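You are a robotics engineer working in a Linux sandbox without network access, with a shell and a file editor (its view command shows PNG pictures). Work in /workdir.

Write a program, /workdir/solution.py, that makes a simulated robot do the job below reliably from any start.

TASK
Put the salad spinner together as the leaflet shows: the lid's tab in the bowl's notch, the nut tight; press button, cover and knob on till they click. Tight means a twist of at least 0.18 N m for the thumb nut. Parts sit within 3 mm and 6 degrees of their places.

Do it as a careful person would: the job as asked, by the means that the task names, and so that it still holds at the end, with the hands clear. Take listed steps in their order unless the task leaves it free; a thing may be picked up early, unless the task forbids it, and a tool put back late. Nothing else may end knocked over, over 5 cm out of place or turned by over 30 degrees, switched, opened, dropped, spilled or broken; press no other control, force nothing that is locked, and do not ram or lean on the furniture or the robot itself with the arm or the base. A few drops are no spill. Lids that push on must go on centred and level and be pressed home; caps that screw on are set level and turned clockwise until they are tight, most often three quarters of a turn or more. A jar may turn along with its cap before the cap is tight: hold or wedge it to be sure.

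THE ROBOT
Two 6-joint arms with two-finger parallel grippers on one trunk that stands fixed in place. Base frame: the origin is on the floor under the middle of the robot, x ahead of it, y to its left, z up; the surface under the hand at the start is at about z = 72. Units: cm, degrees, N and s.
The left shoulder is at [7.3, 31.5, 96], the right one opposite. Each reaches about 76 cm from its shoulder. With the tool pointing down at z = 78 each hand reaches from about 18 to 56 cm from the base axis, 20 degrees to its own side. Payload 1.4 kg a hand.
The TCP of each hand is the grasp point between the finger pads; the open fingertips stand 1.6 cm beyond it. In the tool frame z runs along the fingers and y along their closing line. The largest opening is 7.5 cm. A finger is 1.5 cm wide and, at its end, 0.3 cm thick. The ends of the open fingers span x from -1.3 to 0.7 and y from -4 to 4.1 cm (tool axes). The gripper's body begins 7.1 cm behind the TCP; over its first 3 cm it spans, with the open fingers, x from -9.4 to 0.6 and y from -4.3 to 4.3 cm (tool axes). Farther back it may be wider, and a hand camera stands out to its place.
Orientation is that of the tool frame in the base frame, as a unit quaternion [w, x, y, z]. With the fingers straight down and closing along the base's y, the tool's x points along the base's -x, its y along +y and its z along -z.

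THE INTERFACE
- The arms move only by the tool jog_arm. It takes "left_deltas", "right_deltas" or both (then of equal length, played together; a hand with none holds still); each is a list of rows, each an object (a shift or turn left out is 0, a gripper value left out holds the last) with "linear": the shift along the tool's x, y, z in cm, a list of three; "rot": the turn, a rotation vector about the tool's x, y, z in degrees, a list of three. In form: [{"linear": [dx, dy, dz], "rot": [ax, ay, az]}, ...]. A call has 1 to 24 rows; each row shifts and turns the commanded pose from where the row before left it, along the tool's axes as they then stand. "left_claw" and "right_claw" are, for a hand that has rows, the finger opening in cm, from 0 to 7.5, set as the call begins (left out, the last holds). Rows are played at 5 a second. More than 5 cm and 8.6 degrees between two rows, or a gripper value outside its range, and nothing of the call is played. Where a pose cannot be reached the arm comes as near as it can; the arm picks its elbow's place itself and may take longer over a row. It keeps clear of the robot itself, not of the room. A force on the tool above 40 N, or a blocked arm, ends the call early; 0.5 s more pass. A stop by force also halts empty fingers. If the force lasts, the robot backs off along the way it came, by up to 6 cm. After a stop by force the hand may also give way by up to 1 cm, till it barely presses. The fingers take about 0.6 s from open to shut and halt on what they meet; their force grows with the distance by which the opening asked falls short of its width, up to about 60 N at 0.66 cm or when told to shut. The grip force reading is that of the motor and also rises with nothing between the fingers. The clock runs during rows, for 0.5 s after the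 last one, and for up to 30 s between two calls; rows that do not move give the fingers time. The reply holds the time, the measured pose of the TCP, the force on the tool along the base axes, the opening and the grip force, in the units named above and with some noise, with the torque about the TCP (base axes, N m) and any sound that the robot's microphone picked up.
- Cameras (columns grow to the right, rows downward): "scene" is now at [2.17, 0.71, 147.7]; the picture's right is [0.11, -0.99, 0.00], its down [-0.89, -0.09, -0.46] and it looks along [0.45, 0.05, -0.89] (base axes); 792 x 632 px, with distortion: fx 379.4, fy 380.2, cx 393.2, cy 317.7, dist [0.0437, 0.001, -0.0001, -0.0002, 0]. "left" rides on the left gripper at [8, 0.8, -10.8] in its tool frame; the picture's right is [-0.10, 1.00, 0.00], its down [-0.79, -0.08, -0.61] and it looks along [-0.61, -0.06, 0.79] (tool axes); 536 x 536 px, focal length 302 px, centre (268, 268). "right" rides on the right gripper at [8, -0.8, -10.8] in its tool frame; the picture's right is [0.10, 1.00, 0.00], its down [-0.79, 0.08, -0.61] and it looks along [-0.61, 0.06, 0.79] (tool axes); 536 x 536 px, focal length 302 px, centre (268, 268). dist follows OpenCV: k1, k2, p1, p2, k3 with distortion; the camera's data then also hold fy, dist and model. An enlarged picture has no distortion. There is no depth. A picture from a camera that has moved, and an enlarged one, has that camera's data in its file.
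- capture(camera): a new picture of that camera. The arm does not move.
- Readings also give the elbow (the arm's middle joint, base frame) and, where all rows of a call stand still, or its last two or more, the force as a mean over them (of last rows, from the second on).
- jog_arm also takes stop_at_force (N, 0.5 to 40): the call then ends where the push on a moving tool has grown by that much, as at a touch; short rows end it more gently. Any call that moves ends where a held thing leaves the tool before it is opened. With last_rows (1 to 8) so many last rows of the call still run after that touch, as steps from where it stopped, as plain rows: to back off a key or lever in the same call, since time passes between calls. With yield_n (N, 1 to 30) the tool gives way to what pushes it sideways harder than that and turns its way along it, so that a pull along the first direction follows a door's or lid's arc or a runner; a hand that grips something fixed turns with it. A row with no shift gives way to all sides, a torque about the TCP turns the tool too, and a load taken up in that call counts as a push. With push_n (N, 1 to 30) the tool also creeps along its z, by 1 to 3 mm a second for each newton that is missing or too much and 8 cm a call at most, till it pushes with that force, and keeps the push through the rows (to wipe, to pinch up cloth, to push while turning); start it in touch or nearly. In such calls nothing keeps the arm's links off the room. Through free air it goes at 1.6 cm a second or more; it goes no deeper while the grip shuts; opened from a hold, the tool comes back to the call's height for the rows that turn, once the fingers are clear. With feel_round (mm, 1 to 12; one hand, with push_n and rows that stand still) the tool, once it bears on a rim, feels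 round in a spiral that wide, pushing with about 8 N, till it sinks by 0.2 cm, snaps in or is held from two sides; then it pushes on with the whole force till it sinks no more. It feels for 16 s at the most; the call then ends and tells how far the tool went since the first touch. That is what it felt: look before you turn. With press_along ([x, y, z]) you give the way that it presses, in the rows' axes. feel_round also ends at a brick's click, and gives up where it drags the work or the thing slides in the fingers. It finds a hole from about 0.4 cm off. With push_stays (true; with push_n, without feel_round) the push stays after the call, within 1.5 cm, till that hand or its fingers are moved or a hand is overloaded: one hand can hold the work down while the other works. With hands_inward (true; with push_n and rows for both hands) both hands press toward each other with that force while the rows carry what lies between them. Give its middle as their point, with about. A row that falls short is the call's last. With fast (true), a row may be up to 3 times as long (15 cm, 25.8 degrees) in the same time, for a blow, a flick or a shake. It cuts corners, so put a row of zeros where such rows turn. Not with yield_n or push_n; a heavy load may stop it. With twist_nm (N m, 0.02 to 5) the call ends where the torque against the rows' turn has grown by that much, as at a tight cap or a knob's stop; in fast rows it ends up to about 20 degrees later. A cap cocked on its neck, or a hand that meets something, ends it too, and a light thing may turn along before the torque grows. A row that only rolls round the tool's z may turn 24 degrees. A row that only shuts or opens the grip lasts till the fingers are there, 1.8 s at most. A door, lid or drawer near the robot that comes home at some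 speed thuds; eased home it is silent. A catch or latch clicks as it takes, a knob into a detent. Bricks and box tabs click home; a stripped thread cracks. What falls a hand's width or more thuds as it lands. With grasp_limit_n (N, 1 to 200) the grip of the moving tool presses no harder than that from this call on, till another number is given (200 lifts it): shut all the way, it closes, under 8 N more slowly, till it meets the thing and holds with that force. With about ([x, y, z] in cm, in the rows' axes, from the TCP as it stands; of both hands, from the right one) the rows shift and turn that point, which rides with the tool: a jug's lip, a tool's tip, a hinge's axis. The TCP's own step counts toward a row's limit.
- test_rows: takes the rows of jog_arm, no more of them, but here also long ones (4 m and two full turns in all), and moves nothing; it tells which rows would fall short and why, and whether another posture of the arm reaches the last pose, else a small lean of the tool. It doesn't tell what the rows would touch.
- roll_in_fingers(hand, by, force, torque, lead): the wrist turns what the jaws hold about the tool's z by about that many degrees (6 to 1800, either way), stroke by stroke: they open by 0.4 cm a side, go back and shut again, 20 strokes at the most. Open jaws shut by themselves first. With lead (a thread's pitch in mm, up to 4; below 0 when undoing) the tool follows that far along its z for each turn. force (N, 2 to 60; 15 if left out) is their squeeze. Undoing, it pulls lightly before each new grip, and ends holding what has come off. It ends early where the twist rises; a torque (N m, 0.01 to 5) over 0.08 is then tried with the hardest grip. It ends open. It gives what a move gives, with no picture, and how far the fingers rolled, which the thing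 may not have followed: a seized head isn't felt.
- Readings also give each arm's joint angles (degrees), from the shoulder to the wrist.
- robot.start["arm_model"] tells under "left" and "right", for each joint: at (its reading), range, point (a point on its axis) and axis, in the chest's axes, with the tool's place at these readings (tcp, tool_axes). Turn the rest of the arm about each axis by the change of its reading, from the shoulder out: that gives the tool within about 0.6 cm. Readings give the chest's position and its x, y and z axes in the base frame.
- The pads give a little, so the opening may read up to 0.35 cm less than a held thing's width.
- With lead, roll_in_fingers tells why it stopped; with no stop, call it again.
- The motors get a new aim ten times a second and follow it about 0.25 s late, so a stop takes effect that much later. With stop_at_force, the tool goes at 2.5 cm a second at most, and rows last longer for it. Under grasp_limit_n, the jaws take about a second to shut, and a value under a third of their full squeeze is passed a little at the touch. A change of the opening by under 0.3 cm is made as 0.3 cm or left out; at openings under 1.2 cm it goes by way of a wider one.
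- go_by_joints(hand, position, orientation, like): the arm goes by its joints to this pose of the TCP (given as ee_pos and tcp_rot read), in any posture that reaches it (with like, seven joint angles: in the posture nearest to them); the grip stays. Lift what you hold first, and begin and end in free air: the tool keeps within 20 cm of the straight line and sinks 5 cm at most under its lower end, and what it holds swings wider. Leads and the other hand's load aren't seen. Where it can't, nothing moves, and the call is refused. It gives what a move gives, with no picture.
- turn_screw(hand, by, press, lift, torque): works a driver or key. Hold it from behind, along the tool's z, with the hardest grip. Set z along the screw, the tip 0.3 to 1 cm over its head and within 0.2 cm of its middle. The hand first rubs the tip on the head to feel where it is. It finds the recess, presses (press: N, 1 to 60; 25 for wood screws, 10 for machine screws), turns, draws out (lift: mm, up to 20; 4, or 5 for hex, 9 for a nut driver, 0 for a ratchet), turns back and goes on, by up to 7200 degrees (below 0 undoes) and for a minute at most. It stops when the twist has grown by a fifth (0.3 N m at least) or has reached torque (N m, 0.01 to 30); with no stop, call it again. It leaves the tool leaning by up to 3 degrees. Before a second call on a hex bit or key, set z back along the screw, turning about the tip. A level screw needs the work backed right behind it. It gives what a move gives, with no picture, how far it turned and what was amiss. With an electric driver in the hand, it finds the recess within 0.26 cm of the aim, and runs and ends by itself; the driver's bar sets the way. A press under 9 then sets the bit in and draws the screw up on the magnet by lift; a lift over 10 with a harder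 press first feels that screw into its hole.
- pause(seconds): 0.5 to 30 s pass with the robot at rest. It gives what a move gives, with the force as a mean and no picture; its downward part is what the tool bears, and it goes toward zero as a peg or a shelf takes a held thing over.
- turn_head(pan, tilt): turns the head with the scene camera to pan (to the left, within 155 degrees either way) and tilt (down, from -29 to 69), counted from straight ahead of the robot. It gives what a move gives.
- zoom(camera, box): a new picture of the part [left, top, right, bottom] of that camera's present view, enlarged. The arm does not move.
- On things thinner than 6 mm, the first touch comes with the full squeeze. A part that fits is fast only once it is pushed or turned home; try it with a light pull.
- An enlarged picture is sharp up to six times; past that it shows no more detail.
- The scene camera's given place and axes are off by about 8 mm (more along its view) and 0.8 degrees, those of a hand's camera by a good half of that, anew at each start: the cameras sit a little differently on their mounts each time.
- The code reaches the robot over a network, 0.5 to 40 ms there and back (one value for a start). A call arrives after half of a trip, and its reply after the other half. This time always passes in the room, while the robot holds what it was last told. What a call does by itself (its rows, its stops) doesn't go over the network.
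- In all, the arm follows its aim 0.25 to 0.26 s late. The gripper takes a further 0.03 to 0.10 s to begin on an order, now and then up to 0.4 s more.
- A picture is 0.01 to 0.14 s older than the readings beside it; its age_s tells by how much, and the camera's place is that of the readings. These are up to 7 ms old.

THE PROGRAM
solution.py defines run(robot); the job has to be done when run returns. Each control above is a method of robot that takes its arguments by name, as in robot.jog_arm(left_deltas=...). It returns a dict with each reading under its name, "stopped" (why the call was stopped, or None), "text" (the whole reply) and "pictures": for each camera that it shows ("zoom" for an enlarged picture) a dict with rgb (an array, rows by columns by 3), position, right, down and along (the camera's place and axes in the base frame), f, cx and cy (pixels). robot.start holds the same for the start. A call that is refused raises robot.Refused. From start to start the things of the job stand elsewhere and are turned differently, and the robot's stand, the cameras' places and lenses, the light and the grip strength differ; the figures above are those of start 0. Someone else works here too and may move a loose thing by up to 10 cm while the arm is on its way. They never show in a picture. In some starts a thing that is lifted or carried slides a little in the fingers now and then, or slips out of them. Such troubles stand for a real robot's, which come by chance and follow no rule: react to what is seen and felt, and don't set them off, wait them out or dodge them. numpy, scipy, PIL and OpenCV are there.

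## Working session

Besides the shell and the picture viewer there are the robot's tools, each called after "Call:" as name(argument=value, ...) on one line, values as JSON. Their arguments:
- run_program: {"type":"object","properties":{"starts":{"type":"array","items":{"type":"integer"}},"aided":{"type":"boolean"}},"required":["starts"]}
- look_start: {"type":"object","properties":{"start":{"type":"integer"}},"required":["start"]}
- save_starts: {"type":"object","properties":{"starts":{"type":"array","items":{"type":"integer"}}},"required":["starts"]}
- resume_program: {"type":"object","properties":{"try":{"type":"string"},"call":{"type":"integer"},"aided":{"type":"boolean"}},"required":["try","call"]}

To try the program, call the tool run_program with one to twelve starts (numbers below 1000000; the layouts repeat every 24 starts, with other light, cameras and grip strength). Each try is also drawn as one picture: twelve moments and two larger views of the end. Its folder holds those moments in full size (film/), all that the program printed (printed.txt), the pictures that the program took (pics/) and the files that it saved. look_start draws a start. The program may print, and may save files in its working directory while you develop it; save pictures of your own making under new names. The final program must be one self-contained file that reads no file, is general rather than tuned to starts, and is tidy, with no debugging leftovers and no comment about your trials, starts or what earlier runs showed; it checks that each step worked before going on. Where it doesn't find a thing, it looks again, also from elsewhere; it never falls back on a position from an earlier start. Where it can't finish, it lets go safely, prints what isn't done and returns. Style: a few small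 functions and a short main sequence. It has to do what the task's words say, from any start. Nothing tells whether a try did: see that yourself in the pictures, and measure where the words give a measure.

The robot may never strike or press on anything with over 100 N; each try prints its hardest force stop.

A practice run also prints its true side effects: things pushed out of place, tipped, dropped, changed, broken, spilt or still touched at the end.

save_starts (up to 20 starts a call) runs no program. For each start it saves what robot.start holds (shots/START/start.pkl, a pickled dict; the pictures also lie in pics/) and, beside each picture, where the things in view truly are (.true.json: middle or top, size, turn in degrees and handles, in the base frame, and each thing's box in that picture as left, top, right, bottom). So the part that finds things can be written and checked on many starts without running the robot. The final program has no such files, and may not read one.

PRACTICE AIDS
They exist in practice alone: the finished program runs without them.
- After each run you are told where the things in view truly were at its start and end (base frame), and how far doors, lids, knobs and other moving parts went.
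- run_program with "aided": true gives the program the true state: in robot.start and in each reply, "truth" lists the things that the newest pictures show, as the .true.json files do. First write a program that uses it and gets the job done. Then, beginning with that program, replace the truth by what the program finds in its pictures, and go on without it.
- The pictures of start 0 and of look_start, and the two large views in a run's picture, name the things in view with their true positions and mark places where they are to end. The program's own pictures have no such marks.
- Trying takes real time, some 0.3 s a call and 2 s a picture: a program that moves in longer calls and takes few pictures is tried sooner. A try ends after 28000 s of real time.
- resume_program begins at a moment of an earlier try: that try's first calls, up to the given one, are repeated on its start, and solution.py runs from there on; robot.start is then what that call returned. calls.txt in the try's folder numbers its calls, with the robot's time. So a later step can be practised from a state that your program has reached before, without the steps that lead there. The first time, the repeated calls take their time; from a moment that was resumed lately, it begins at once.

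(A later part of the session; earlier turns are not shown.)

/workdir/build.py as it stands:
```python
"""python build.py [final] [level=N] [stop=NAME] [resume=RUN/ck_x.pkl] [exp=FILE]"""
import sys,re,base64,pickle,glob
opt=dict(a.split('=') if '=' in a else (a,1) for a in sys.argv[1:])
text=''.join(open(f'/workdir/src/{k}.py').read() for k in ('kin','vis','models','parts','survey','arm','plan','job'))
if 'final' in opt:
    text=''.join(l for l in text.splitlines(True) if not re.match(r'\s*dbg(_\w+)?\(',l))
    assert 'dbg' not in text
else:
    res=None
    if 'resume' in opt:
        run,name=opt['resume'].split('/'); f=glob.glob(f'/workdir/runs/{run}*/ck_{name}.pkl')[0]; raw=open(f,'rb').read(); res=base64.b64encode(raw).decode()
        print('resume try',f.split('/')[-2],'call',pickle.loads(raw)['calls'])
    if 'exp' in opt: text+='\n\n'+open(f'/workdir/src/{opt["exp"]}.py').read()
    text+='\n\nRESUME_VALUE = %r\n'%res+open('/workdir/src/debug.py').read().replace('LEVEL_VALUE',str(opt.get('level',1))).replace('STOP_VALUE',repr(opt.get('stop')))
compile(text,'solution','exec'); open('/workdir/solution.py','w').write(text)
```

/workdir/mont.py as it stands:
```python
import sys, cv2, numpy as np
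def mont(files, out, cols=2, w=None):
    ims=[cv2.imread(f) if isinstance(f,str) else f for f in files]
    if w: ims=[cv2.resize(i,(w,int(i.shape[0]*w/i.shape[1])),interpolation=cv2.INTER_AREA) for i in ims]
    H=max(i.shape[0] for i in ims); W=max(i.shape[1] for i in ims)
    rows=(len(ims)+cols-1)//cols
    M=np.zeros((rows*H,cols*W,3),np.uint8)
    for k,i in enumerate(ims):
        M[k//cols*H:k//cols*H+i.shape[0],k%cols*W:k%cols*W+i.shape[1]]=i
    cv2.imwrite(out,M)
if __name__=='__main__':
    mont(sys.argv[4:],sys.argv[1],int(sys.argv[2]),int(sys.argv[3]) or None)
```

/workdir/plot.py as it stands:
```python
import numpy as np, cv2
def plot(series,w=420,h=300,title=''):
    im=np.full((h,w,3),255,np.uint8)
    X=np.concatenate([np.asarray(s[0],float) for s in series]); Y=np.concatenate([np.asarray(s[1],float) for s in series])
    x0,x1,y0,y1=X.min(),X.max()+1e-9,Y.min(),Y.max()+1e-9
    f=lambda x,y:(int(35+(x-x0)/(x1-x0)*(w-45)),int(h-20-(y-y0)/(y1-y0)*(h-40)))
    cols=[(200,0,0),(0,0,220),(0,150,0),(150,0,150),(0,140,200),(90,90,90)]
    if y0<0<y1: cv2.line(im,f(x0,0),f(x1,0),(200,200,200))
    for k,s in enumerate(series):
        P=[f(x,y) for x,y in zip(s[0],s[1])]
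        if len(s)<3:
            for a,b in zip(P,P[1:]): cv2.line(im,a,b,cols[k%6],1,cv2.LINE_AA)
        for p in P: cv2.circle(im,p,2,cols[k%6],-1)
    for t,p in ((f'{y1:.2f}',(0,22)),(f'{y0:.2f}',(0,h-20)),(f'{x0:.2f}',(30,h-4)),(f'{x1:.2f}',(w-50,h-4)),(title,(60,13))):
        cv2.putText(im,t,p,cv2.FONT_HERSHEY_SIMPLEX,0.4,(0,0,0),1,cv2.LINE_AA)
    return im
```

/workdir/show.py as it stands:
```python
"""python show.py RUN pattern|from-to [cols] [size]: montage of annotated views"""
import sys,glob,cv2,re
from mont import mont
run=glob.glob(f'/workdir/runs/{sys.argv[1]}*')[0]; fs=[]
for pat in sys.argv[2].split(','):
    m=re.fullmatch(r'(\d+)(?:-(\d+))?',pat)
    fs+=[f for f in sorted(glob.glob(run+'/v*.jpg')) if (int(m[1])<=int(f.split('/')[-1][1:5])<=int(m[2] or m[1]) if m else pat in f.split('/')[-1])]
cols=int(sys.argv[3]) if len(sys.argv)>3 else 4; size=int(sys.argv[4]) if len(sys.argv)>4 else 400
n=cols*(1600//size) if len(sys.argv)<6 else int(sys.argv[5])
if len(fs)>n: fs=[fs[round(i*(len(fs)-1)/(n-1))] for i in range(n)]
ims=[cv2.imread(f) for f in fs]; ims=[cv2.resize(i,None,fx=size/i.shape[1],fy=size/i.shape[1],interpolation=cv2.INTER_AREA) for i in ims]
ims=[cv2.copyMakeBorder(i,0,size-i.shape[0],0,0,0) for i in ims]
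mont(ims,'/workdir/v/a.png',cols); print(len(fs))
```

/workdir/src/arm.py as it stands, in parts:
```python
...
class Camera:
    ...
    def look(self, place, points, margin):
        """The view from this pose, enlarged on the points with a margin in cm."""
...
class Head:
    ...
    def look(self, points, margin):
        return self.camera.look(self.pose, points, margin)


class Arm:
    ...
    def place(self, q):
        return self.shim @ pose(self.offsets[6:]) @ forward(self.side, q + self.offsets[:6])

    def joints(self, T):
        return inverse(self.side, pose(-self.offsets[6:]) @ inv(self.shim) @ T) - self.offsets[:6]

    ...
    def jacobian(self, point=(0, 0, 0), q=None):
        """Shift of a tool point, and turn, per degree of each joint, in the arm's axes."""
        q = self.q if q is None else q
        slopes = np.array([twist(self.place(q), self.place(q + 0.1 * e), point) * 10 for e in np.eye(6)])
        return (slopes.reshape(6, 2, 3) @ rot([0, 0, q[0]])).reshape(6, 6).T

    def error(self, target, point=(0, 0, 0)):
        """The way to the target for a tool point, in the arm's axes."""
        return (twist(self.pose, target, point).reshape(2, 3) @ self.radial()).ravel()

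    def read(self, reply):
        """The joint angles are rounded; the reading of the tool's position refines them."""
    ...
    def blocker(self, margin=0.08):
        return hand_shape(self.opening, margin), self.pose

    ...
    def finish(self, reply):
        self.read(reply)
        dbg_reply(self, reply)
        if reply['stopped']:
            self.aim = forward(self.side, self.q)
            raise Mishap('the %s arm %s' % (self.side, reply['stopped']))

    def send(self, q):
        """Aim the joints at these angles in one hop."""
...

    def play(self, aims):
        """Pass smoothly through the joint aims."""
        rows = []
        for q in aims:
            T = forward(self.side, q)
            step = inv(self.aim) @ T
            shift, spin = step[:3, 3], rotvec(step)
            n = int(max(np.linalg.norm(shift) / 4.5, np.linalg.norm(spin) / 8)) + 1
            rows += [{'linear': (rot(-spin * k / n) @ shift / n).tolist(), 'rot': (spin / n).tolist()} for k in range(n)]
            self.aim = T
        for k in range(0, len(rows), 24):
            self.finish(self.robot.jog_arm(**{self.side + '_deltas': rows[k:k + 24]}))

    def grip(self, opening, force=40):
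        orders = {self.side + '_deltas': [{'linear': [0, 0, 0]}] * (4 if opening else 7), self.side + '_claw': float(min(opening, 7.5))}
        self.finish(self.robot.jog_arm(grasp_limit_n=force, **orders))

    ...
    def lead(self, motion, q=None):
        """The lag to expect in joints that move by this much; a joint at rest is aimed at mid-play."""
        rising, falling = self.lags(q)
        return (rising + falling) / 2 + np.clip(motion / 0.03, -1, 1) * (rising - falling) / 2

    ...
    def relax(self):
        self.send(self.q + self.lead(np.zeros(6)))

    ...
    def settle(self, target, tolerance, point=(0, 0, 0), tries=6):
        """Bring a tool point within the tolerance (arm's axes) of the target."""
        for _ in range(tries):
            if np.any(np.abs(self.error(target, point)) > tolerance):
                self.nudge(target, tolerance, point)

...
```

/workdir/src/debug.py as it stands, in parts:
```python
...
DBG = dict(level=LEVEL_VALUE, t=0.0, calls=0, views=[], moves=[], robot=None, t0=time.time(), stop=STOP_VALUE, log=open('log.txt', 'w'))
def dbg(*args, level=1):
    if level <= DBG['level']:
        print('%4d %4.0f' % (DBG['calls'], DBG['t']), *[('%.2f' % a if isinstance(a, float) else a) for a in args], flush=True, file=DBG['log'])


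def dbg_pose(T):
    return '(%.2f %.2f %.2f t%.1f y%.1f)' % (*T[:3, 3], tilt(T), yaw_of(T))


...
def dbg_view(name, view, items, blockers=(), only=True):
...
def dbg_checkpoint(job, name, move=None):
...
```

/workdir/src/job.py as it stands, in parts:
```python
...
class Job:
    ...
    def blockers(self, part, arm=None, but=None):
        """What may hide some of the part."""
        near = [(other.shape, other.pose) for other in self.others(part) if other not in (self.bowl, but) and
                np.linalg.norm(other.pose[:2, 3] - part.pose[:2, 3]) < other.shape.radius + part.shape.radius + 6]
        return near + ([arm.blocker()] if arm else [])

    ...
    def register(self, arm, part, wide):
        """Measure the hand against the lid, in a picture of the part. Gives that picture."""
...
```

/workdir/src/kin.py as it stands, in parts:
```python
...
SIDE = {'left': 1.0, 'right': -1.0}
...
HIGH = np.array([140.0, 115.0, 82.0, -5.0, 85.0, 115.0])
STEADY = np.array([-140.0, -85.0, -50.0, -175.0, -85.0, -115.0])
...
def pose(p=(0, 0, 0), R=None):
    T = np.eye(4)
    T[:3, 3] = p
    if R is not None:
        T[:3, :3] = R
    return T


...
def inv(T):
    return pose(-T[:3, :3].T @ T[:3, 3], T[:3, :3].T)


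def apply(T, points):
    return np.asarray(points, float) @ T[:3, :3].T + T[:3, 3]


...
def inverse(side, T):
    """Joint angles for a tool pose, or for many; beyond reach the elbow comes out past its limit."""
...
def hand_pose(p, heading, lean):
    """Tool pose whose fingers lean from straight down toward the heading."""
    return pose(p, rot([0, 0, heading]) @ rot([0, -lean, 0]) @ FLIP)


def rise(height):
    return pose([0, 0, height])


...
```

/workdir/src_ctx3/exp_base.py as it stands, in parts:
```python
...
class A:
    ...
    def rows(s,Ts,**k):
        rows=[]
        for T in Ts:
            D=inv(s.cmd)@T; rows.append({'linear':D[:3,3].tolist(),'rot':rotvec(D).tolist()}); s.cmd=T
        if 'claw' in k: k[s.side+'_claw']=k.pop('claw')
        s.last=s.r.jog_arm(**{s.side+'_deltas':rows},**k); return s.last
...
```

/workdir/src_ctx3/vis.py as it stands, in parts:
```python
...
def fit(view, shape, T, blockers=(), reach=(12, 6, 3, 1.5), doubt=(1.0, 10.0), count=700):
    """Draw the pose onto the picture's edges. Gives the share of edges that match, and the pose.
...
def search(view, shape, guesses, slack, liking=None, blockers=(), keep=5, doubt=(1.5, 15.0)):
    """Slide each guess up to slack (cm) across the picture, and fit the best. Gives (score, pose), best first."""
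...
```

```bash
cd /workdir && cat runs/034*/log.txt | cut -c1-230
```

```text
 621    0 range [np.int64(-30), np.int64(-20), np.int64(-10), np.int64(0), np.int64(10), np.int64(20), np.int64(30), np.int64(40), np.int64(50), np.int64(60)]
 622  692    carry [-0.09 -0.11  0.06  0.19 -0.12 -1.89] F [-4.4, -3.5, 2.6] M [-0.11, 0.13, 0.1] q [ 33.49  49.29 -31.32 -50.21 -13.8  -26.1 ]
 623  693    carry [-0.05 -0.09  0.03  0.03 -0.28 -1.39] F [-4.6, -4.3, 1.9] M [0.06, -0.06, 0.04] q [ 34.59  52.75 -38.23 -43.21 -19.61 -36.7 ]
 624  694    carry [-0.14 -0.03  0.02 -0.07 -0.1  -1.23] F [-4.1, -3.7, 2.0] M [-0.11, 0.19, 0.06] q [ 35.45  58.19 -48.92 -33.72 -24.51 -47.5 ]
 625  694   lid 0.75 [-0.03  0.12  0.01  0.09 -0.09 -0.1 ]
 625  694 STROKE 0 (0.12 -0.07 0.71 t0.2 y-28.7)  | k arm [55.0, -3.4, 86.8] t12 y-89.0 | b nut [55.0, -0.6, 88.1] t0 y120.0 |  bowl [55.0, 2.9, 76.9] t0 y-89.0
 630  702   lid 0.72 [ 0.07 -0.3  -0.06 -0.68 -0.01 -0.33]
 635  708 regrip 2.55 [ 0.   -0.03  0.22  0.53  0.15 -0.41]  | k arm [55.0, -3.4, 86.8] t10 y-89.0 | b nut [55.0, -0.6, 88.1] t0 y119.0 |  bowl [55.0, 2.9, 76.9] t0 y-89.0
 636  709    carry [ 0.16 -0.16  0.23  0.35 -0.14 -1.71] F [5.7, 4.3, 2.6] M [-0.01, -0.13, 0.1] q [ 26.12  52.41 -37.19 -43.7   22.8   30.8 ]
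 637  710    carry [ 0.17 -0.19  0.24  0.18 -0.3  -1.84] F [5.4, 3.7, 2.7] M [-0.03, -0.11, 0.08] q [ 27.17  49.31 -31.1  -49.8   17.39  20.8 ]
 638  711    carry [ 0.14 -0.24  0.22  0.   -0.22 -1.76] F [4.6, 2.6, 2.7] M [-0.04, -0.03, 0.07] q [ 28.42  47.24 -27.06 -54.08  11.31  11.  ]
 639  712    carry [ 0.15 -0.25  0.22 -0.15 -0.56 -1.97] F [4.2, 1.7, 2.3] M [-0.01, -0.05, 0.09] q [ 29.68  46.62 -25.92 -55.33   5.09   1.8 ]
 640  712    carry [ 0.11 -0.25  0.2  -0.26 -0.14 -1.83] F [3.3, 2.4, 0.5] M [0.01, -0.01, 0.11] q [ 31.02  46.19 -25.03 -56.23  -1.49  -7.6 ]
 641  713    carry [ 0.18 -0.32  0.35 -0.36 -0.83 -1.88] F [-5.1, -4.5, 1.3] M [0.12, -0.09, 0.07] q [ 32.39  47.7  -27.8  -53.2   -7.9  -17.  ]
 642  714    carry [ 0.15 -0.33  0.34 -0.61 -0.91 -1.79] F [-4.5, -4.9, 1.4] M [0.08, 0.03, 0.07] q [ 33.58  49.88 -32.11 -48.8  -13.91 -26.8 ]
 643  715    carry [ 0.09 -0.35  0.33 -0.92 -0.91 -1.74] F [-5.6, -3.5, 1.6] M [0.06, 0.02, 0.07] q [ 34.61  53.41 -39.04 -42.06 -19.29 -37.01]
 644  716    carry [-0.03 -0.3   0.32 -0.76 -0.62 -1.48] F [-4.8, -4.1, 1.9] M [0.06, 0.05, 0.07] q [ 35.59  59.02 -49.99 -32.51 -24.5  -47.9 ]
 645  716   lid 0.68 [ 0.01  0.28  0.06  0.34 -0.11 -0.12]
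 645  716 STROKE 1 (-0.12 0.09 0.36 t1.1 y-28.4)  | k arm [54.9, -3.4, 86.8] t11 y-89.0 | b nut [55.0, -0.6, 88.0] t0 y30.0 |  bowl [55.0, 2.9, 76.9] t0 y-89.0
 650  724   lid 0.53 [ 0.04 -0.11 -0.13 -0.09 -0.06 -0.04]
 655  730 regrip 2.56 [ 0.06  0.08 -0.12  1.07  0.15 -0.35]  | k arm [55.0, -3.4, 86.7] t10 y-89.0 | b nut [55.0, -0.6, 88.0] t0 y30.0 |  bowl [55.0, 2.9, 76.9] t0 y-89.0
 656  731    carry [ 0.19 -0.09 -0.11  0.41  0.16 -1.53] F [5.5, 2.4, 3.4] M [0.01, -0.09, 0.08] q [ 26.17  51.67 -35.39 -45.48  22.69  30.4 ]
 657  731    carry [ 0.2  -0.13 -0.1   0.08 -0.11 -1.81] F [4.3, 2.1, 3.6] M [-0.08, -0.01, 0.03] q [ 27.17  48.93 -29.97 -51.09  17.49  20.5 ]
 658  732    carry [ 0.18 -0.12 -0.12 -0.01  0.12 -1.52] F [4.8, 2.6, 2.2] M [0.0, 0.09, 0.06] q [ 28.41  46.71 -25.59 -55.69  11.2   10.6 ]
 659  733    carry [ 0.18 -0.13 -0.11 -0.08  0.01 -1.6 ] F [4.5, 2.7, 2.2] M [-0.09, 0.03, 0.06] q [ 29.72  45.89 -23.99 -57.39   4.81   1.3 ]
 660  734    carry [ 0.22 -0.17  0.02  0.01 -0.61 -1.65] F [-6.7, -3.5, 2.9] M [0.07, -0.11, 0.11] q [ 31.15  46.49 -25.02 -56.32  -1.89  -7.9 ]
 661  735    carry [ 0.2  -0.18  0.03 -0.22 -0.85 -1.9 ] F [-5.1, -4.2, 3.2] M [0.02, -0.01, 0.09] q [ 32.39  47.7  -27.42 -53.82  -8.   -17.1 ]
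 662  735    carry [ 0.19 -0.22  0.01 -0.22 -0.73 -1.77] F [-4.9, -4.6, 1.8] M [0.08, 0.02, 0.06] q [ 33.69  49.58 -31.12 -49.91 -14.3  -26.9 ]
 663  736    carry [ 0.09 -0.17  0.01 -0.1  -0.67 -1.71] F [-5.3, -4.0, 2.7] M [0.0, 0.02, 0.06] q [ 34.8   53.09 -37.9  -43.4  -20.1  -37.  ]
 664  737    carry [ 0.05 -0.18 -0.   -0.28 -0.74 -1.4 ] F [-4.7, -4.6, 2.9] M [0.02, 0.05, 0.05] q [ 35.71  58.91 -49.38 -33.08 -25.   -48.1 ]
 665  737   lid 0.69 [-0.02  0.11  0.09  0.19 -0.   -0.09]
 665  737 STROKE 2 (-0.09 0.08 0.28 t0.9 y-28.5)  | k arm [54.9, -3.4, 86.8] t11 y-90.0 | b nut [55.0, -0.6, 88.0] t0 y-59.0 |  bowl [55.0, 2.9, 76.9] t0 y-89.0
 670  745   lid 0.59 [-0.   -0.22 -0.03 -0.23  0.03  0.09]
 674  750 regrip 2.55 [ 0.03 -0.02 -0.02  0.68 -0.34  0.24]  | k arm [55.1, -3.5, 86.7] t10 y-90.0 | b nut [55.0, -0.6, 88.0] t0 y-59.0 |  bowl [55.0, 2.9, 76.9] t0 y-89.0
 675  751    carry [ 0.13 -0.2  -0.02  0.1   0.3  -1.41] F [6.2, 2.8, 3.3] M [-0.03, 0.04, 0.08] q [ 26.11  51.52 -34.79 -46.1   22.9   30.2 ]
 676  752    carry [ 0.1  -0.2  -0.03  0.05  0.24 -1.79] F [5.8, 2.1, 3.1] M [-0.05, 0.0, 0.1] q [ 27.15  48.68 -29.21 -51.9   17.49  20.5 ]
 677  753    carry [ 0.07 -0.2  -0.02  0.09  0.01 -2.01] F [5.0, 2.7, 3.9] M [0.04, -0.04, 0.06] q [ 28.38  47.09 -26.11 -55.31  11.39  11.1 ]
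 678  754    carry [ 0.07 -0.2  -0.04 -0.05  0.17 -1.66] F [5.0, 3.1, 3.3] M [-0.09, 0.05, 0.06] q [ 29.71  45.92 -23.81 -57.72   4.8    1.4 ]
 679  754    carry [ 0.1  -0.23  0.11 -0.03 -0.4  -1.73] F [-4.5, -3.2, 1.6] M [0.06, -0.12, 0.04] q [ 31.1   46.49 -24.71 -56.8   -1.8   -7.8 ]
 680  755    carry [ 0.1  -0.24  0.11 -0.2  -0.67 -1.64] F [-5.3, -3.8, 1.4] M [0.08, -0.06, 0.03] q [ 32.4   47.68 -27.12 -54.21  -8.2  -17.3 ]
 681  756    carry [ 0.07 -0.25  0.12 -0.29 -0.42 -1.82] F [-4.5, -3.4, 1.5] M [0.03, 0.0, 0.09] q [ 33.61  49.4  -30.42 -50.72 -14.2  -26.8 ]
 682  757    carry [ 0.07 -0.24  0.09 -0.39 -0.4  -1.74] F [-5.1, -3.5, 1.4] M [0.01, 0.02, 0.08] q [ 34.69  52.58 -36.71 -44.3  -19.8  -37.  ]
 683  758    carry [-0.03 -0.2   0.06 -0.26 -0.38 -1.41] F [-4.3, -4.0, 2.6] M [0.01, 0.05, 0.07] q [ 35.66  58.22 -47.8  -34.32 -25.01 -48.  ]
 684  758   lid 0.73 [-0.01  0.17  0.04  0.2  -0.   -0.08]
 684  758 STROKE 3 (-0.06 0.06 0.19 t0.5 y-28.5)  | k arm [55.1, -3.4, 86.7] t9 y-91.0 | b nut [55.0, -0.6, 88.0] t0 y-148.0 |  bowl [55.0, 2.9, 76.9] t0 y-89.0
 689  766   lid 0.59 [ 0.03 -0.15 -0.05 -0.22  0.04  0.04]
 693  771 regrip 2.55 [-0.03 -0.12 -0.11  0.46  0.3  -0.11]  | k arm [55.0, -3.4, 86.7] t9 y-91.0 | b nut [55.0, -0.6, 88.0] t0 y-148.0 |  bowl [55.0, 2.9, 76.9] t0 y-89.0
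```

```bash
cd /workdir && cat dev.py | head -40; cat > an24.py <<'EOF'
from dev import *
for y in (8,3,-2,-7,-12):
  for side in SIDE:
    out=[]
    for lean in (30,35,40,45,50,55):
        hs=np.arange(-150,151,5)
        P=np.array([pose([55,y-3.456,82.29+4.37+0.7])@hand_pose((0,0,0),h,lean)@pose([-0.2,0,-1.44]) for h in hs])
        q=inverse(side,P); ok=((q>np.array([-140,-85,-52,-170,-75,-105]))&(q<HIGH-10)).all(1)
        out.append('%d:%s'%(lean,(hs[ok].min(),hs[ok].max(),int(ok.sum()-1)*5) if ok.any() else None))
    print(y,side,' '.join(out).replace('np.int64',''))
EOF
python an24.py
```

```text
import pickle,sys,glob,json,time,os
_src=lambda *n:exec(compile(''.join(open(f'/workdir/src/{k}.py').read() for k in n),'src','exec'),globals())
_src('kin','vis')
from mont import mont
from plot import plot
np.set_printoptions(precision=2,suppress=True,linewidth=200)
def draw(view,items,blockers=(),k=1.0,txt=None,flip=False,gain=1.0):
    im=cv2.resize(np.clip(view.rgb[:,:,::-1]*float(gain),0,255).astype(np.uint8),None,fx=k,fy=k,interpolation=cv2.INTER_CUBIC if k>1 else cv2.INTER_AREA)
    for n,(sh,T) in enumerate(items):
        P,_=outline(view,sh,T,[x for m,x in enumerate(items) if m!=n]+list(blockers),900)
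        for u in (view.project(apply(T,P))[0]+0.5)*k-0.5: cv2.circle(im,(int(u[0]*16),int(u[1]*16)),10,[(255,0,0),(255,0,255),(255,255,0),(0,0,255)][n%4],-1,cv2.LINE_AA,4)
    if flip: im=im[::-1,::-1].copy()
    if txt: cv2.putText(im,txt,(3,14),0,0.45,(0,0,0),3); cv2.putText(im,txt,(3,14),0,0.45,(255,255,255),1)
    return im
def surveys(): return {int(f.split('start')[1].split('/')[0]):pickle.load(open(f,'rb')) for f in sorted(glob.glob('/workdir/runs/01[012]_start*/log.pkl'))}

NAMES={'bowl':'spinner bowl','basket':'spinner basket','drive plate':'drive plate','lid':'spinner lid','bush':'bearing bush','small gear':'small gear','large gear':'large gear','button':'brake button','cover':'gear cover','crank':'crank arm','nut':'thumb nut','knob':'crank knob'}
ORI={'crank':(-2.6,0,-1.3),'lid':(0,0.2,-2.25),'drive plate':(0,0,-1.55)}
def true_poses(n,t):
    o=pose(ORI.get(n,(0,0,-t['size'][2]/2))); y=t.get('yaw',-90)
    if not t.get('tilt'): return [pose(t['centre'])@turn(z=y)@o]
    out=[]
    for a in range(0,360,15):
        R=turn(z=a)@turn(y=t['tilt']); b=np.arange(0,360,2.0)
        e=[abs(wrap(np.degrees(np.arctan2(*(R@turn(z=k))[1::-1,0]))-y)) for k in b]
        out.append(pose(t['centre'])@R@turn(z=b[np.argmin(e)])@o)
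    return out
def load_run(run):
    """views of a run: dict call -> (View, record)"""
    d=glob.glob(f'/workdir/runs/{run}*')[0]; calls=[int(l.split()[0]) for l in open(d+'/calls.txt') if l.split()[-1]=='zoom']
    pics=sorted(glob.glob(d+'/pics/*_zoom.png'),key=lambda f:int(f.split('/')[-1].split('_')[0])); m=dict(zip(calls[::-1],pics[::-1]))
    recs={r['call']:r for r in pickle.load(open(d+'/views.pkl','rb'))}
    def get(call):
        r=recs[call]; return View(dict(rgb=cv2.imread(m[call])[:,:,::-1],f=r['f'],cx=r['centre'][0]+0.5,cy=r['centre'][1]+0.5),r['camera']),r
    return recs,get
def state(run,name): return pickle.load(open(glob.glob(f'/workdir/runs/{run}*/ck_{name}.pkl')[0],'rb'))
def dp(T): return '(%.2f %.2f %.2f t%.1f y%.1f)' % (*T[:3, 3], tilt(T), yaw_of(T))
_src('models','parts','survey','arm','plan')
8 left 30:((-75), (20), 95) 35:((-85), (30), 115) 40:((-90), (35), 125) 45:((-90), (35), 125) 50:((-95), (40), 135) 55:((-95), (40), 135)
8 right 30:None 35:((15), (60), 45) 40:((-5), (75), 80) 45:((-10), (80), 90) 50:((-15), (85), 100) 55:((-20), (90), 110)
3 left 30:((-55), (-10), 45) 35:((-75), (10), 85) 40:((-80), (20), 100) 45:((-85), (25), 110) 50:((-90), (25), 115) 55:((-95), (30), 125)
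3 right 30:((0), (60), 60) 35:((-15), (75), 90) 40:((-20), (85), 105) 45:((-25), (90), 115) 50:((-30), (90), 120) 55:((-30), (95), 125)
-2 left 30:None 35:((-50), (-20), 30) 40:((-70), (0), 70) 45:((-80), (10), 90) 50:((-85), (15), 100) 55:((-90), (20), 110)
-2 right 30:((-25), (75), 100) 35:((-30), (85), 115) 40:((-35), (90), 125) 45:((-40), (90), 130) 50:((-40), (95), 135) 55:((-40), (95), 135)
-7 left 30:None 35:None 40:None 45:((-65), (-15), 50) 50:((-75), (0), 75) 55:((-85), (5), 90)
-7 right 30:((-40), (85), 125) 35:((-45), (90), 135) 40:((-50), (90), 140) 45:((-50), (95), 145) 50:((-50), (95), 145) 55:((-50), (95), 145)
-12 left 30:None 35:None 40:None 45:None 50:((-60), (-25), 35) 55:((-70), (-15), 55)
-12 right 30:((-55), (90), 145) 35:((-55), (90), 145) 40:((-55), (90), 145) 45:((-60), (90), 150) 50:((-60), (90), 150) 55:((-60), (90), 150)
```

```bash
cd /workdir && python - <<'EOF'
import re
s=open('src/arm.py').read()
s=s.replace('''    def play(self, aims):''','''    def play(self, aims, **options):''')
s=s.replace("self.finish(self.robot.jog_arm(**{self.side + '_deltas': rows[k:k + 24]}))","self.finish(self.robot.jog_arm(**{self.side + '_deltas': rows[k:k + 24]}, **options))")
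open('src/arm.py','w').write(s)
EOF
cat > src/exp_a.py <<'EOF'
def tr():
    out = ''
    for t in DBG['robot'].last.get('truth', []):
        if any(k in t['name'] for k in ('nut', 'crank arm', 'bowl')):
            out += ' | %s %s t%s y%s' % (t['name'][-5:], t['centre'], t.get('tilt'), t.get('yaw'))
    return out

def arc(arm, point):
    q = arm.joints(np.array([hand_pose(point, heading, 45) @ pose([-0.2, 0, -1.44]) for heading in np.arange(120, -121, -7.5)]))
    return q[((q > STEADY + [0, 0, 0, 5, 10, 10]) & (q < HIGH - 10)).all(1)]

def sweep(arm, path, force=0, **options):
    motions = np.diff(path, axis=0, prepend=[arm.q])
    arm.play([q + arm.lead(m, q) + np.degrees(-arm.jacobian((0.2, 0, 1.44), q)[2] * np.degrees(0.01) * force / arm.STIFFNESS) for q, m in zip(path, motions)], **options)

def experiment(job):
    move = job.move; arm = move.arm; nut = arm.load
    nut.pose = move.goal @ rise(0.75)
    arm.relax(); arm.grip(3.9); arm.load = None
    tip = (0.2, 0, 1.44)
    stops = 0
    for k in range(30):
        path = arc(arm, apply(nut.pose, [0, 0, 0.75]))
        back = path[:np.abs(path - arm.q)[:, 5].argmin() + 1][::-1]
        sweep(arm, back)
        arm.send(path[0] + arm.lead(path[0] - path[1], path[0]))
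        view = job.register(arm, nut, False)
        score, T = fit(view, nut.shape, nut.pose, job.blockers(nut, arm), (12, 6, 3, 1.5), (0.1, 0.1, 0.2, 0.5, 0.5, 0.1))
        dbg_view('nut: %.2f' % score, view, [(nut.shape, T)], [arm.blocker()])
        off = inv(move.goal) @ T
        dbg('STROKE', k, len(path), score, dbg_pose(off), tr())
        if score > 0.5:
            nut.pose = move.goal @ rise(off[2, 3])
        path = arc(arm, apply(nut.pose, [0, 0, 0.75]))
        arm.settle(arm.place(path[0]), (0.15, 0.1, 0.12, 3, 3, 3), tip, 2)
        arm.grip(0, 20)
        try:
            sweep(arm, path[1:], 2, twist_nm=0.22)
        except Mishap as m:
            dbg('   STOP', str(m), DBG['robot'].last['text'][-400:]); stops += 1
        m = DBG['moves'][-1]
        dbg('   end', arm.opening, arm.error(arm.place(path[-1]), tip), 'F', m['ft_force'], 'M', m['moment'])
        arm.relax(); arm.grip(3.9)
        if stops == 1: arm.load = nut; arm.held = inv(arm.pose) @ nut.pose; dbg_checkpoint(job, 'stop1', move); arm.load = None
        if stops > 2: break
    job.register(arm, nut, False); dbg(tr())
EOF
python build.py resume=033/down_nut exp=exp_a level=1
```

```text
resume try 033_start1 call 621
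```

Call:
resume_program(try="033_start1", call=621, aided=true)

```text
start 1: the program ran to its end; ended at 1026 s after 186 calls; force stops 0; side effects: none; picture: runs/035_start1/film.png
truly, at the start (base frame, cm): spinner basket middle [55.0, -19.8, 76.5], turned -90.0 degrees; drive plate middle [61.4, -40.7, 75.2], turned 12.0 degrees; spinner lid middle [56.0, 27.3, 76.0], turned -91.0 degrees; bearing bush middle [40.0, 21.3, 73.5], turned 5.0 degrees; small gear middle [39.4, 28.9, 73.6], turned 3.0 degrees; large gear middle [37.4, 36.5, 74.6], turned 102.0 degrees; crank arm middle [38.7, -26.1, 74.1], turned 97.0 degrees; brake button middle [40.1, 47.1, 74.0], turned 83.0 degrees; gear cover middle [35.4, -2.0, 73.6], turned -58.0 degrees; thumb nut middle [36.6, -39.2, 73.5], turned 119.0 degrees; left drying board middle [51.8, 32.4, 72.4], turned -91.0 degrees; spinner bowl middle [55.0, 3.0, 76.9], turned -90.0 degrees; right drying board middle [50.6, -29.8, 72.4], turned -90.0 degrees
truly, at the end (base frame, cm): spinner basket middle [57.2, -0.9, 76.6], turned -60.0 degrees; spinner lid middle [56.9, -0.9, 84.4], turned -98.0 degrees; crank arm middle [55.9, -6.8, 87.0], turned -110.0 degrees; brake button middle [58.0, 5.0, 83.5], turned 12.0 degrees; gear cover middle [56.9, -2.9, 83.8], turned -98.0 degrees; thumb nut middle [56.7, -4.3, 87.3], turned 106.0 degrees; crank knob middle [63.6, 40.3, 74.0], turned -68.0 degrees; spinner bowl middle [57.1, -0.9, 76.9], turned -97.0 degrees; right drying board middle [50.6, -29.8, 72.4], turned -90.0 degrees; salad spinner leaflet middle [84.4, 7.7, 85.3], turned -91.0 degrees; left drying board middle [51.8, 32.4, 72.4], turned -91.0 degrees
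mble)(job)
    ~~~~~~~~~~~~~~~~~~~~~~~~~~~~~~~~~~~~~~~~~~~~~~~~~~~~~~~~~~~^^^^^
  File "solution.py", line 1512, in experiment
    view = job.register(arm, nut, False)
  File "solution.py", line 1307, in register
    raise Mishap('the lid is out of sight')
<run_path>.Mishap: the lid is out of sight

real time 387 s, cpu 16 s, calls 807
```

```bash
cd /workdir && cat runs/035*/log.txt | grep -v "  lid" | cut -c1-200
```

```text
 626  697 STROKE 0 15 0.79 (0.08 0.11 0.73 t0.6 y0.0)  | k arm [54.9, -3.4, 86.7] t9 y-90.0 | b nut [55.1, -0.6, 88.1] t0 y149.0 |  bowl [55.0, 2.9, 76.9] t0 y-89.0
 628  705    end 2.44 [-0.3   0.12  0.05  0.22 -0.27 -1.63] F [-4.2, -4.2, 0.9] M [-0.06, 0.06, 0.09]
 633  712 STROKE 1 15 0.80 (0.08 0.11 0.70 t0.1 y-0.0)  | k arm [55.3, -3.7, 86.7] t10 y-89.0 | b nut [55.3, -0.8, 88.1] t0 y45.0 |  bowl [55.3, 2.7, 76.9] t0 y-88.0
 637  721    end 2.50 [-0.05 -0.22  0.04 -0.19 -0.95 -1.82] F [-2.7, -3.0, 1.9] M [-0.05, 0.01, 0.06]
 642  728 STROKE 2 15 0.77 (0.06 0.07 0.68 t0.1 y0.0)  | k arm [55.4, -3.8, 86.7] t11 y-90.0 | b nut [55.4, -0.9, 88.0] t0 y-57.0 |  bowl [55.3, 2.6, 76.9] t0 y-88.0
 645  737    end 2.50 [ 0.01  0.1  -0.16  0.32 -0.18 -0.54] F [-4.1, -4.8, 1.8] M [-0.09, 0.04, 0.09]
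 650  744 STROKE 3 15 0.78 (0.08 0.13 0.63 t0.1 y0.0)  | k arm [55.4, -3.9, 86.8] t10 y-90.0 | b nut [55.4, -1.1, 88.0] t0 y-162.0 |  bowl [55.3, 2.4, 76.9] t0 y-89.0
 653  753    end 2.46 [-0.07 -0.06 -0.2   0.5  -0.88 -1.82] F [-4.0, -2.8, 2.8] M [-0.13, 0.08, 0.06]
 658  760 STROKE 4 15 0.77 (0.08 0.10 0.60 t0.1 y0.0)  | k arm [55.4, -4.0, 86.7] t9 y-90.0 | b nut [55.5, -1.2, 87.9] t0 y94.0 |  bowl [55.4, 2.3, 76.9] t0 y-89.0
 662  769    end 2.45 [-0.1   0.23 -0.02  0.39 -0.15 -0.25] F [-3.9, -4.4, 1.1] M [-0.05, 0.03, 0.07]
 667  776 STROKE 5 15 0.75 (0.06 0.08 0.57 t0.1 y0.0)  | k arm [55.4, -4.2, 86.7] t10 y-90.0 | b nut [55.5, -1.4, 87.9] t0 y-9.0 |  bowl [55.4, 2.0, 76.9] t0 y-90.0
 671  784    end 2.52 [ 0.08 -0.26  0.05 -0.23 -0.47 -0.71] F [-4.4, -4.6, 1.7] M [-0.07, 0.06, 0.06]
 676  792 STROKE 6 15 0.76 (0.07 0.09 0.53 t0.1 y0.0)  | k arm [55.5, -4.3, 86.7] t11 y-89.0 | b nut [55.5, -1.4, 87.9] t0 y-114.0 |  bowl [55.5, 2.0, 76.9] t0 y-90.0
 680  800    end 2.43 [ 0.15 -0.37  0.11  0.24 -1.34 -2.22] F [-4.4, -4.4, 1.9] M [-0.18, 0.08, 0.06]
 685  807 STROKE 7 15 0.78 (0.06 0.09 0.49 t0.1 y0.0)  | k arm [55.5, -4.3, 86.7] t11 y-88.0 | b nut [55.5, -1.5, 87.8] t0 y142.0 |  bowl [55.5, 2.0, 76.9] t0 y-90.0
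 688  814    end 2.48 [-0.1  -0.05 -0.03  0.23 -1.09 -1.74] F [-4.0, -4.4, 2.5] M [0.0, 0.05, 0.05]
 693  822 STROKE 8 15 0.75 (0.07 0.06 0.46 t0.1 y0.0)  | k arm [55.5, -4.4, 86.7] t10 y-89.0 | b nut [55.5, -1.6, 87.8] t0 y39.0 |  bowl [55.5, 1.9, 76.9] t0 y-90.0
 696  830    end 2.51 [-0.11  0.05 -0.03  0.34 -0.33 -1.36] F [-3.5, -4.2, 2.4] M [-0.07, 0.06, 0.08]
 701  837 STROKE 9 15 0.76 (0.03 0.04 0.45 t0.0 y-0.0)  | k arm [55.6, -4.6, 86.7] t10 y-89.0 | b nut [55.6, -1.8, 87.8] t0 y-65.0 |  bowl [55.6, 1.7, 76.9] t0 y-91.0
 705  844    end 2.49 [ 0.01  0.03  0.09  0.4  -1.29 -1.83] F [-3.1, -4.5, 1.7] M [-0.09, 0.08, 0.08]
 710  852 STROKE 10 15 0.78 (0.05 0.08 0.39 t0.1 y0.0)  | k arm [55.6, -4.8, 86.7] t9 y-90.0 | b nut [55.6, -2.0, 87.7] t0 y-168.0 |  bowl [55.7, 1.5, 76.9] t0 y-92.0
 714  860    end 2.43 [-0.06 -0.08  0.14 -0.01 -0.55 -1.66] F [-3.2, -4.6, 1.9] M [0.03, 0.04, 0.04]
 719  868 STROKE 11 16 0.81 (0.04 0.08 0.35 t0.1 y-0.0)  | k arm [55.8, -4.9, 86.8] t8 y-93.0 | b nut [55.8, -2.1, 87.7] t0 y83.0 |  bowl [55.9, 1.3, 76.9] t0 y-92.0
 723  876    end 2.51 [ 0.1  -0.28 -0.11  0.15 -0.97 -2.33] F [-4.7, -4.4, 2.8] M [-0.12, 0.04, 0.1]
 728  884 STROKE 12 16 0.86 (0.05 0.09 0.31 t0.1 y-0.0)  | k arm [55.9, -5.0, 86.8] t8 y-92.0 | b nut [55.9, -2.2, 87.7] t0 y-28.0 |  bowl [55.9, 1.3, 76.9] t0 y-91.0
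 732  892    end 2.43 [-0.    0.16 -0.05  0.61 -0.79 -1.41] F [-3.7, -3.8, 2.6] M [-0.1, 0.06, 0.07]
 737  899 STROKE 13 15 0.84 (0.04 0.04 0.29 t0.1 y0.0)  | k arm [55.8, -5.3, 86.8] t7 y-95.0 | b nut [56.0, -2.6, 87.6] t0 y-132.0 |  bowl [56.2, 0.8, 76.9] t0 y-92.0
 740  907    end 2.48 [-0.05  0.22 -0.07  0.74 -0.89 -1.15] F [-3.7, -4.1, 1.8] M [-0.06, 0.04, 0.05]
 745  914 STROKE 14 15 0.82 (0.06 0.08 0.24 t0.1 y0.0)  | k arm [55.6, -5.5, 86.8] t6 y-98.0 | b nut [55.9, -2.8, 87.6] t0 y126.0 |  bowl [56.2, 0.6, 76.9] t0 y-94.0
 749  922    end 2.52 [-0.03 -0.21  0.12  0.02 -0.64 -1.49] F [-3.9, -4.2, 2.6] M [-0.08, 0.01, 0.06]
 754  930 STROKE 15 16 0.87 (0.05 0.10 0.20 t0.1 y0.0)  | k arm [55.6, -5.6, 86.9] t5 y-99.0 | b nut [56.0, -2.9, 87.5] t0 y17.0 |  bowl [56.2, 0.6, 76.9] t0 y-94.0
 758  938    end 2.44 [-0.29  0.18  0.21  0.17 -0.25 -1.39] F [-2.5, -3.8, 1.4] M [-0.09, 0.02, 0.07]
 763  945 STROKE 16 16 0.85 (-0.06 0.05 0.16 t0.2 y-0.0)  | k arm [56.8, -5.9, 86.9] t4 y-90.0 | b nut [56.7, -3.3, 87.5] t0 y-95.0 |  bowl [56.8, 0.2, 76.9] t0 y-90.0
 767  954    end 2.49 [-0.07  0.21  0.18  0.5  -0.41 -1.2 ] F [-4.1, -4.8, 1.0] M [0.04, 0.02, 0.06]
 772  961 STROKE 17 15 0.84 (0.06 0.07 0.13 t0.1 y-0.0)  | k arm [57.1, -6.2, 86.9] t3 y-91.0 | b nut [57.0, -3.6, 87.5] t0 y166.0 |  bowl [57.0, -0.2, 76.9] t0 y-92.0
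 775  970    end 2.51 [ 0.01 -0.23  0.09 -0.   -0.44 -0.87] F [-5.3, -4.2, 1.2] M [-0.08, 0.04, 0.08]
 780  977 STROKE 18 15 0.85 (0.05 0.07 0.09 t0.1 y0.0)  | k arm [57.0, -6.3, 86.9] t2 y-92.0 | b nut [57.0, -3.6, 87.4] t0 y61.0 |  bowl [57.0, -0.2, 76.9] t0 y-92.0
 784  985    end 2.42 [ 0.3  -0.17  0.06  0.38 -1.51 -2.06] F [-5.1, -3.2, 1.3] M [-0.07, 0.08, 0.05]
 789  992 STROKE 19 15 0.83 (0.04 0.07 0.06 t0.2 y0.0)  | k arm [56.8, -6.5, 87.0] t1 y-95.0 | b nut [56.8, -3.9, 87.4] t0 y-41.0 |  bowl [57.0, -0.4, 76.9] t0 y-94.0
 793 1002    end 2.50 [-0.1  -0.   -0.01  0.37 -0.66 -1.68] F [-5.6, -4.2, 1.5] M [0.02, 0.01, 0.07]
 798 1009 STROKE 20 16 0.87 (0.03 0.06 0.03 t0.1 y0.0)  | k arm [57.1, -6.8, 87.0] t0 y-90.0 | b nut [57.0, -4.1, 87.4] t0 y-149.0 |  bowl [57.1, -0.6, 76.9] t0 y-94.0
 802 1019    end 2.52 [ 0.23 -0.2   0.1  -0.12 -1.53 -1.89] F [-7.1, -5.7, 2.6] M [0.32, -0.13, 0.21]
 807 1026 Traceback (most recent call last):
  File "solution.py", line 1642, in run
    (experiment if 'experiment' in globals() else Job.assemble)(job)
    ~~~~~~~~~~~~~~~~~~~~~~~~~~~~~~~~~~~~~~~~~~~~~~~~~~~~~~~~~~~^^^^^
  File "solution.py", line 1512, in experiment
    view = job.register(arm, nut, False)
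  File "solution.py", line 1307, in register
    raise Mishap('the lid is out of sight')
<run_path>.Mishap: the lid is out of sight
```

```bash
cd /workdir && grep "  lid" runs/035*/log.txt | awk '{print $1,$4,$5,$6,$7,$8,$9,$10,$11}' | tr '\n' ';' | cut -c1-1500; python show.py 035 626,710,780,798,807 3 530
```

```text
626 0.55 [ 0.07 -0.14 -0.03 -0.02 -0.01 0.02];633 0.77 [ 0.23 -0.28 -0.03 -0.62 -0.1 1.17];642 0.55 [ 0.07 -0.03 -0.04 -0.01 -0.05 -0.02];650 0.84 [ 0.1 -0.26 -0. -0.02 0.07 -1.66];658 0.75 [ 0.03 -0.07 0.02 0.02 0.02 0.1;667 0.77 [ 0.04 -0.17 -0.01 0.03 -0.05 -0.01];676 0.77 [ 0.02 -0.07 -0.01 -0.06 0.01 -0.1;685 0.78 [-0.02 -0.04 0.02 0.05 0.03 -0.03] ;693 0.62 [-0.01 -0.08 -0.02 -0.02 -0.06 -0.04] ;701 0.57 [ 0.12 -0.15 -0.03 0.05 -0.02 -0.;710 0.84 [ 0.14 -0.27 0.03 -0.02 0.12 -2.04];719 0.76 [ 0.23 -0.18 -0. -0.08 -0.04 0.03];728 0.68 [ 0.07 -0.08 -0.03 -0.02 0.01 0.11];737 0.59 [ 0.12 -0.24 -0. 0.06 -0.06 -0.;745 0.84 [ 0.05 -0.28 0.01 -0. 0.12 -2.38];754 0.75 [ 0.11 -0.1 -0.02 -0.05 -0.04 -0.03];763 0.47 [ 0.74 -0.34 0.03 -0.13 0.36 0.85];772 0.72 [ 0.14 -0.34 -0.01 0.15 -0.4 1.94];780 0.76 [-0.01 -0.01 -0.01 -0.02 -0.02 -0.07] ;789 0.85 [ 0.02 -0.25 -0.01 0. 0.04 -2.28];798 0.64 [ 0.16 -0.18 -0.04 -0.05 0.02 0.1;807 0.36 [-0.36 -0.59 0.05 0.38 -0.61 -0.28] ;
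5
```

View /workdir/v/a.png

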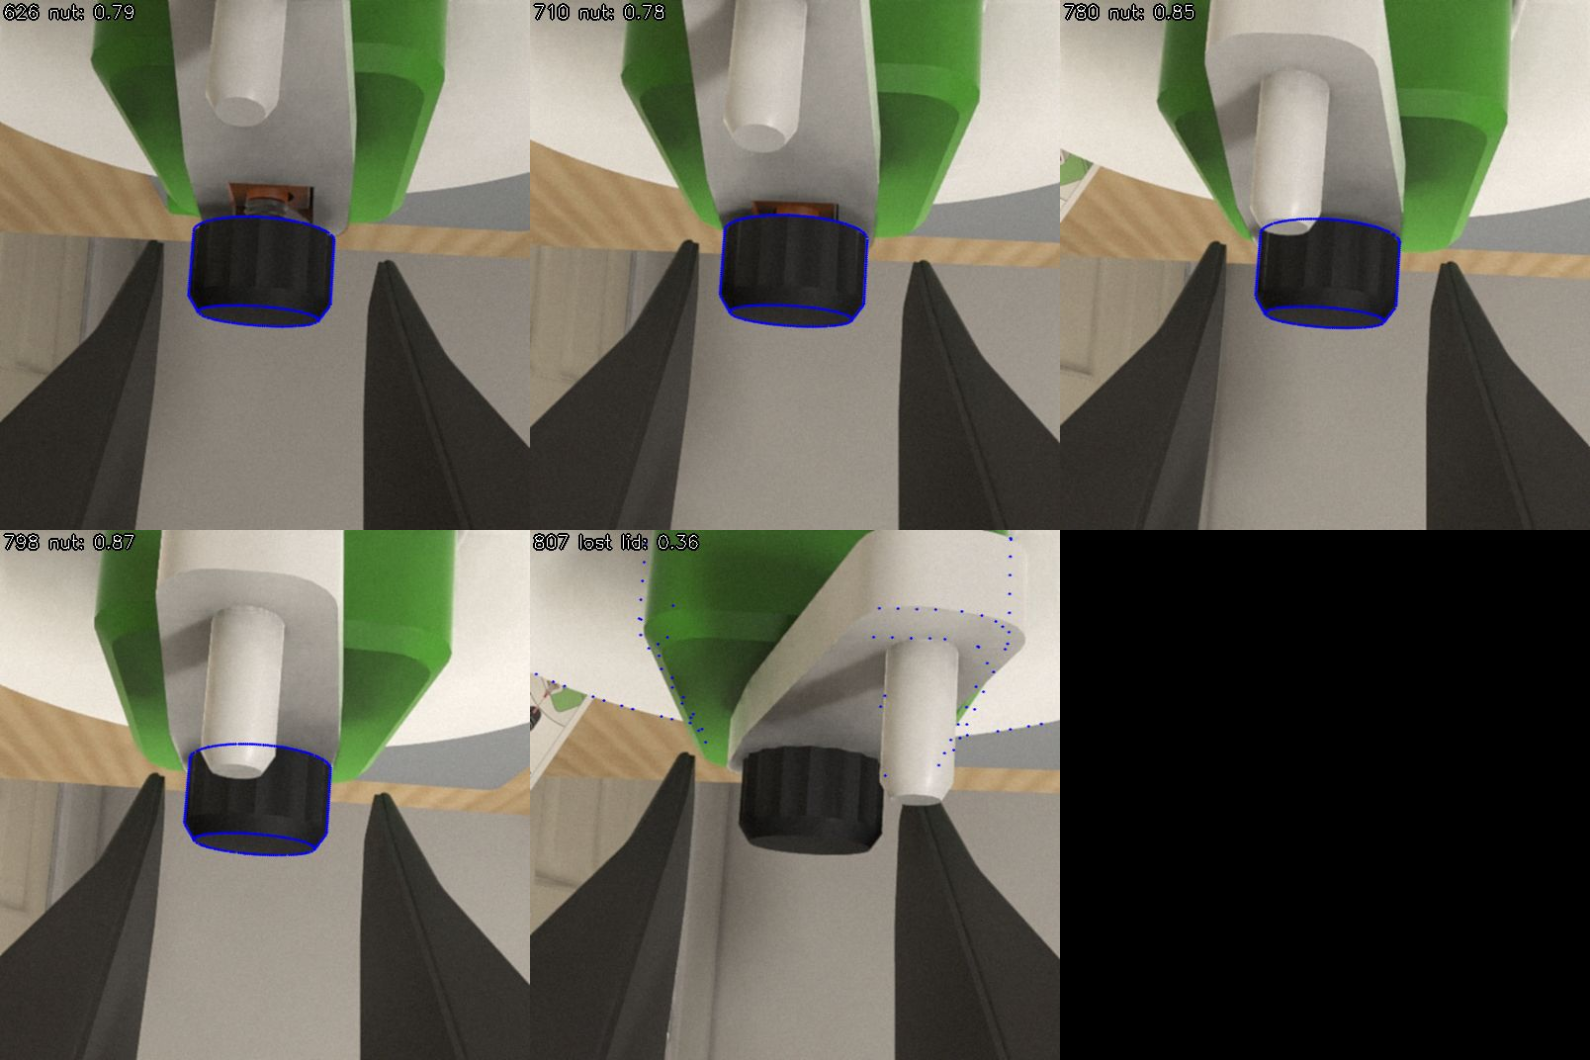

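```bash
cd /workdir
python - <<'EOF'
s=open('/workdir/src/exp_a.py').read()
s=s[:s.index('def experiment')]+'''def experiment(job):
    move = job.move; arm = move.arm; nut = arm.load
    nut.pose = move.goal @ rise(0.75)
    arm.relax(); arm.grip(3.9); arm.load = None
    tip = (0.2, 0, 1.44)
    stops = 0
    for k in range(30):
        path = arc(arm, apply(nut.pose, [0, 0, 0.75]))
        back = path[:np.abs(path - arm.q)[:, 5].argmin() + 1][::-1]
        sweep(arm, back)
        arm.send(path[0] + arm.lead(path[0] - path[1], path[0]))
        view = arm.look(apply(nut.pose, nut.shape.points), 1.5)
        score, T = search(view, nut.shape, [nut.pose], 1.0, None, [arm.blocker()], doubt=(0.3, 0.5))[0]
        dbg_view('nut: %.2f' % score, view, [(nut.shape, T)], [arm.blocker()])
        dbg('STROKE', k, len(path), score, (T - nut.pose)[:3, 3], tr())
        if score > 0.5:
            nut.pose = pose(T[:3, 3])
        if k == 19: arm.load = nut; arm.held = inv(arm.pose) @ nut.pose; dbg_checkpoint(job, 'late', move); arm.load = None
        path = arc(arm, apply(nut.pose, [0, 0, 0.75]))
        arm.settle(arm.place(path[0]), (0.15, 0.08, 0.12, 3, 3, 3), tip, 3)
        arm.grip(0, 25)
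        try:
            sweep(arm, path, 8, twist_nm=0.22)
        except Mishap as m:
            dbg('   STOP', str(m), DBG['robot'].last['text'][-200:]); stops += 1
        m = DBG['moves'][-1]
        dbg('   end', arm.opening, arm.error(arm.place(path[-1]), tip), 'F', m['ft_force'], 'M', m['moment'])
        arm.relax(); arm.grip(3.9)
        if stops > 1: break
    arm.look(apply(nut.pose, nut.shape.points), 15); dbg(tr())
'''
open('/workdir/src/exp_a.py','w').write(s)
EOF
python build.py resume=033/down_nut exp=exp_a level=1
```

```text
resume try 033_start1 call 621
```

Call:
resume_program(try="033_start1", call=621, aided=true)

```text
start 1: the program ran to its end; ended at 1048 s after 192 calls; force stops 0; side effects: none; picture: runs/036_start1/film.png
truly, at the start (base frame, cm): spinner basket middle [55.0, -19.8, 76.5], turned -90.0 degrees; drive plate middle [61.4, -40.7, 75.2], turned 12.0 degrees; spinner lid middle [56.0, 27.3, 76.0], turned -91.0 degrees; bearing bush middle [40.0, 21.3, 73.5], turned 5.0 degrees; small gear middle [39.4, 28.9, 73.6], turned 3.0 degrees; large gear middle [37.4, 36.5, 74.6], turned 102.0 degrees; crank arm middle [38.7, -26.1, 74.1], turned 97.0 degrees; brake button middle [40.1, 47.1, 74.0], turned 83.0 degrees; gear cover middle [35.4, -2.0, 73.6], turned -58.0 degrees; thumb nut middle [36.6, -39.2, 73.5], turned 119.0 degrees; left drying board middle [51.8, 32.4, 72.4], turned -91.0 degrees; spinner bowl middle [55.0, 3.0, 76.9], turned -90.0 degrees; right drying board middle [50.6, -29.8, 72.4], turned -90.0 degrees
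truly, at the end (base frame, cm): spinner basket middle [55.7, 0.9, 76.6], turned 29.0 degrees; spinner lid middle [55.5, 1.0, 84.4], turned -102.0 degrees; crank arm middle [52.4, -3.2, 87.0], turned -164.0 degrees; brake button middle [57.0, 6.8, 83.5], turned 8.0 degrees; gear cover middle [55.3, -1.1, 83.8], turned -103.0 degrees; thumb nut middle [55.0, -2.4, 87.3], turned 95.0 degrees; crank knob middle [63.6, 40.3, 74.0], turned -68.0 degrees; spinner bowl middle [55.7, 0.9, 76.9], turned -103.0 degrees; right drying board middle [50.6, -29.8, 72.4], turned -90.0 degrees; salad spinner leaflet middle [84.4, 7.7, 85.3], turned -91.0 degrees; left drying board middle [51.8, 32.4, 72.4], turned -91.0 degrees
real time 403 s, cpu 7 s, calls 813
```

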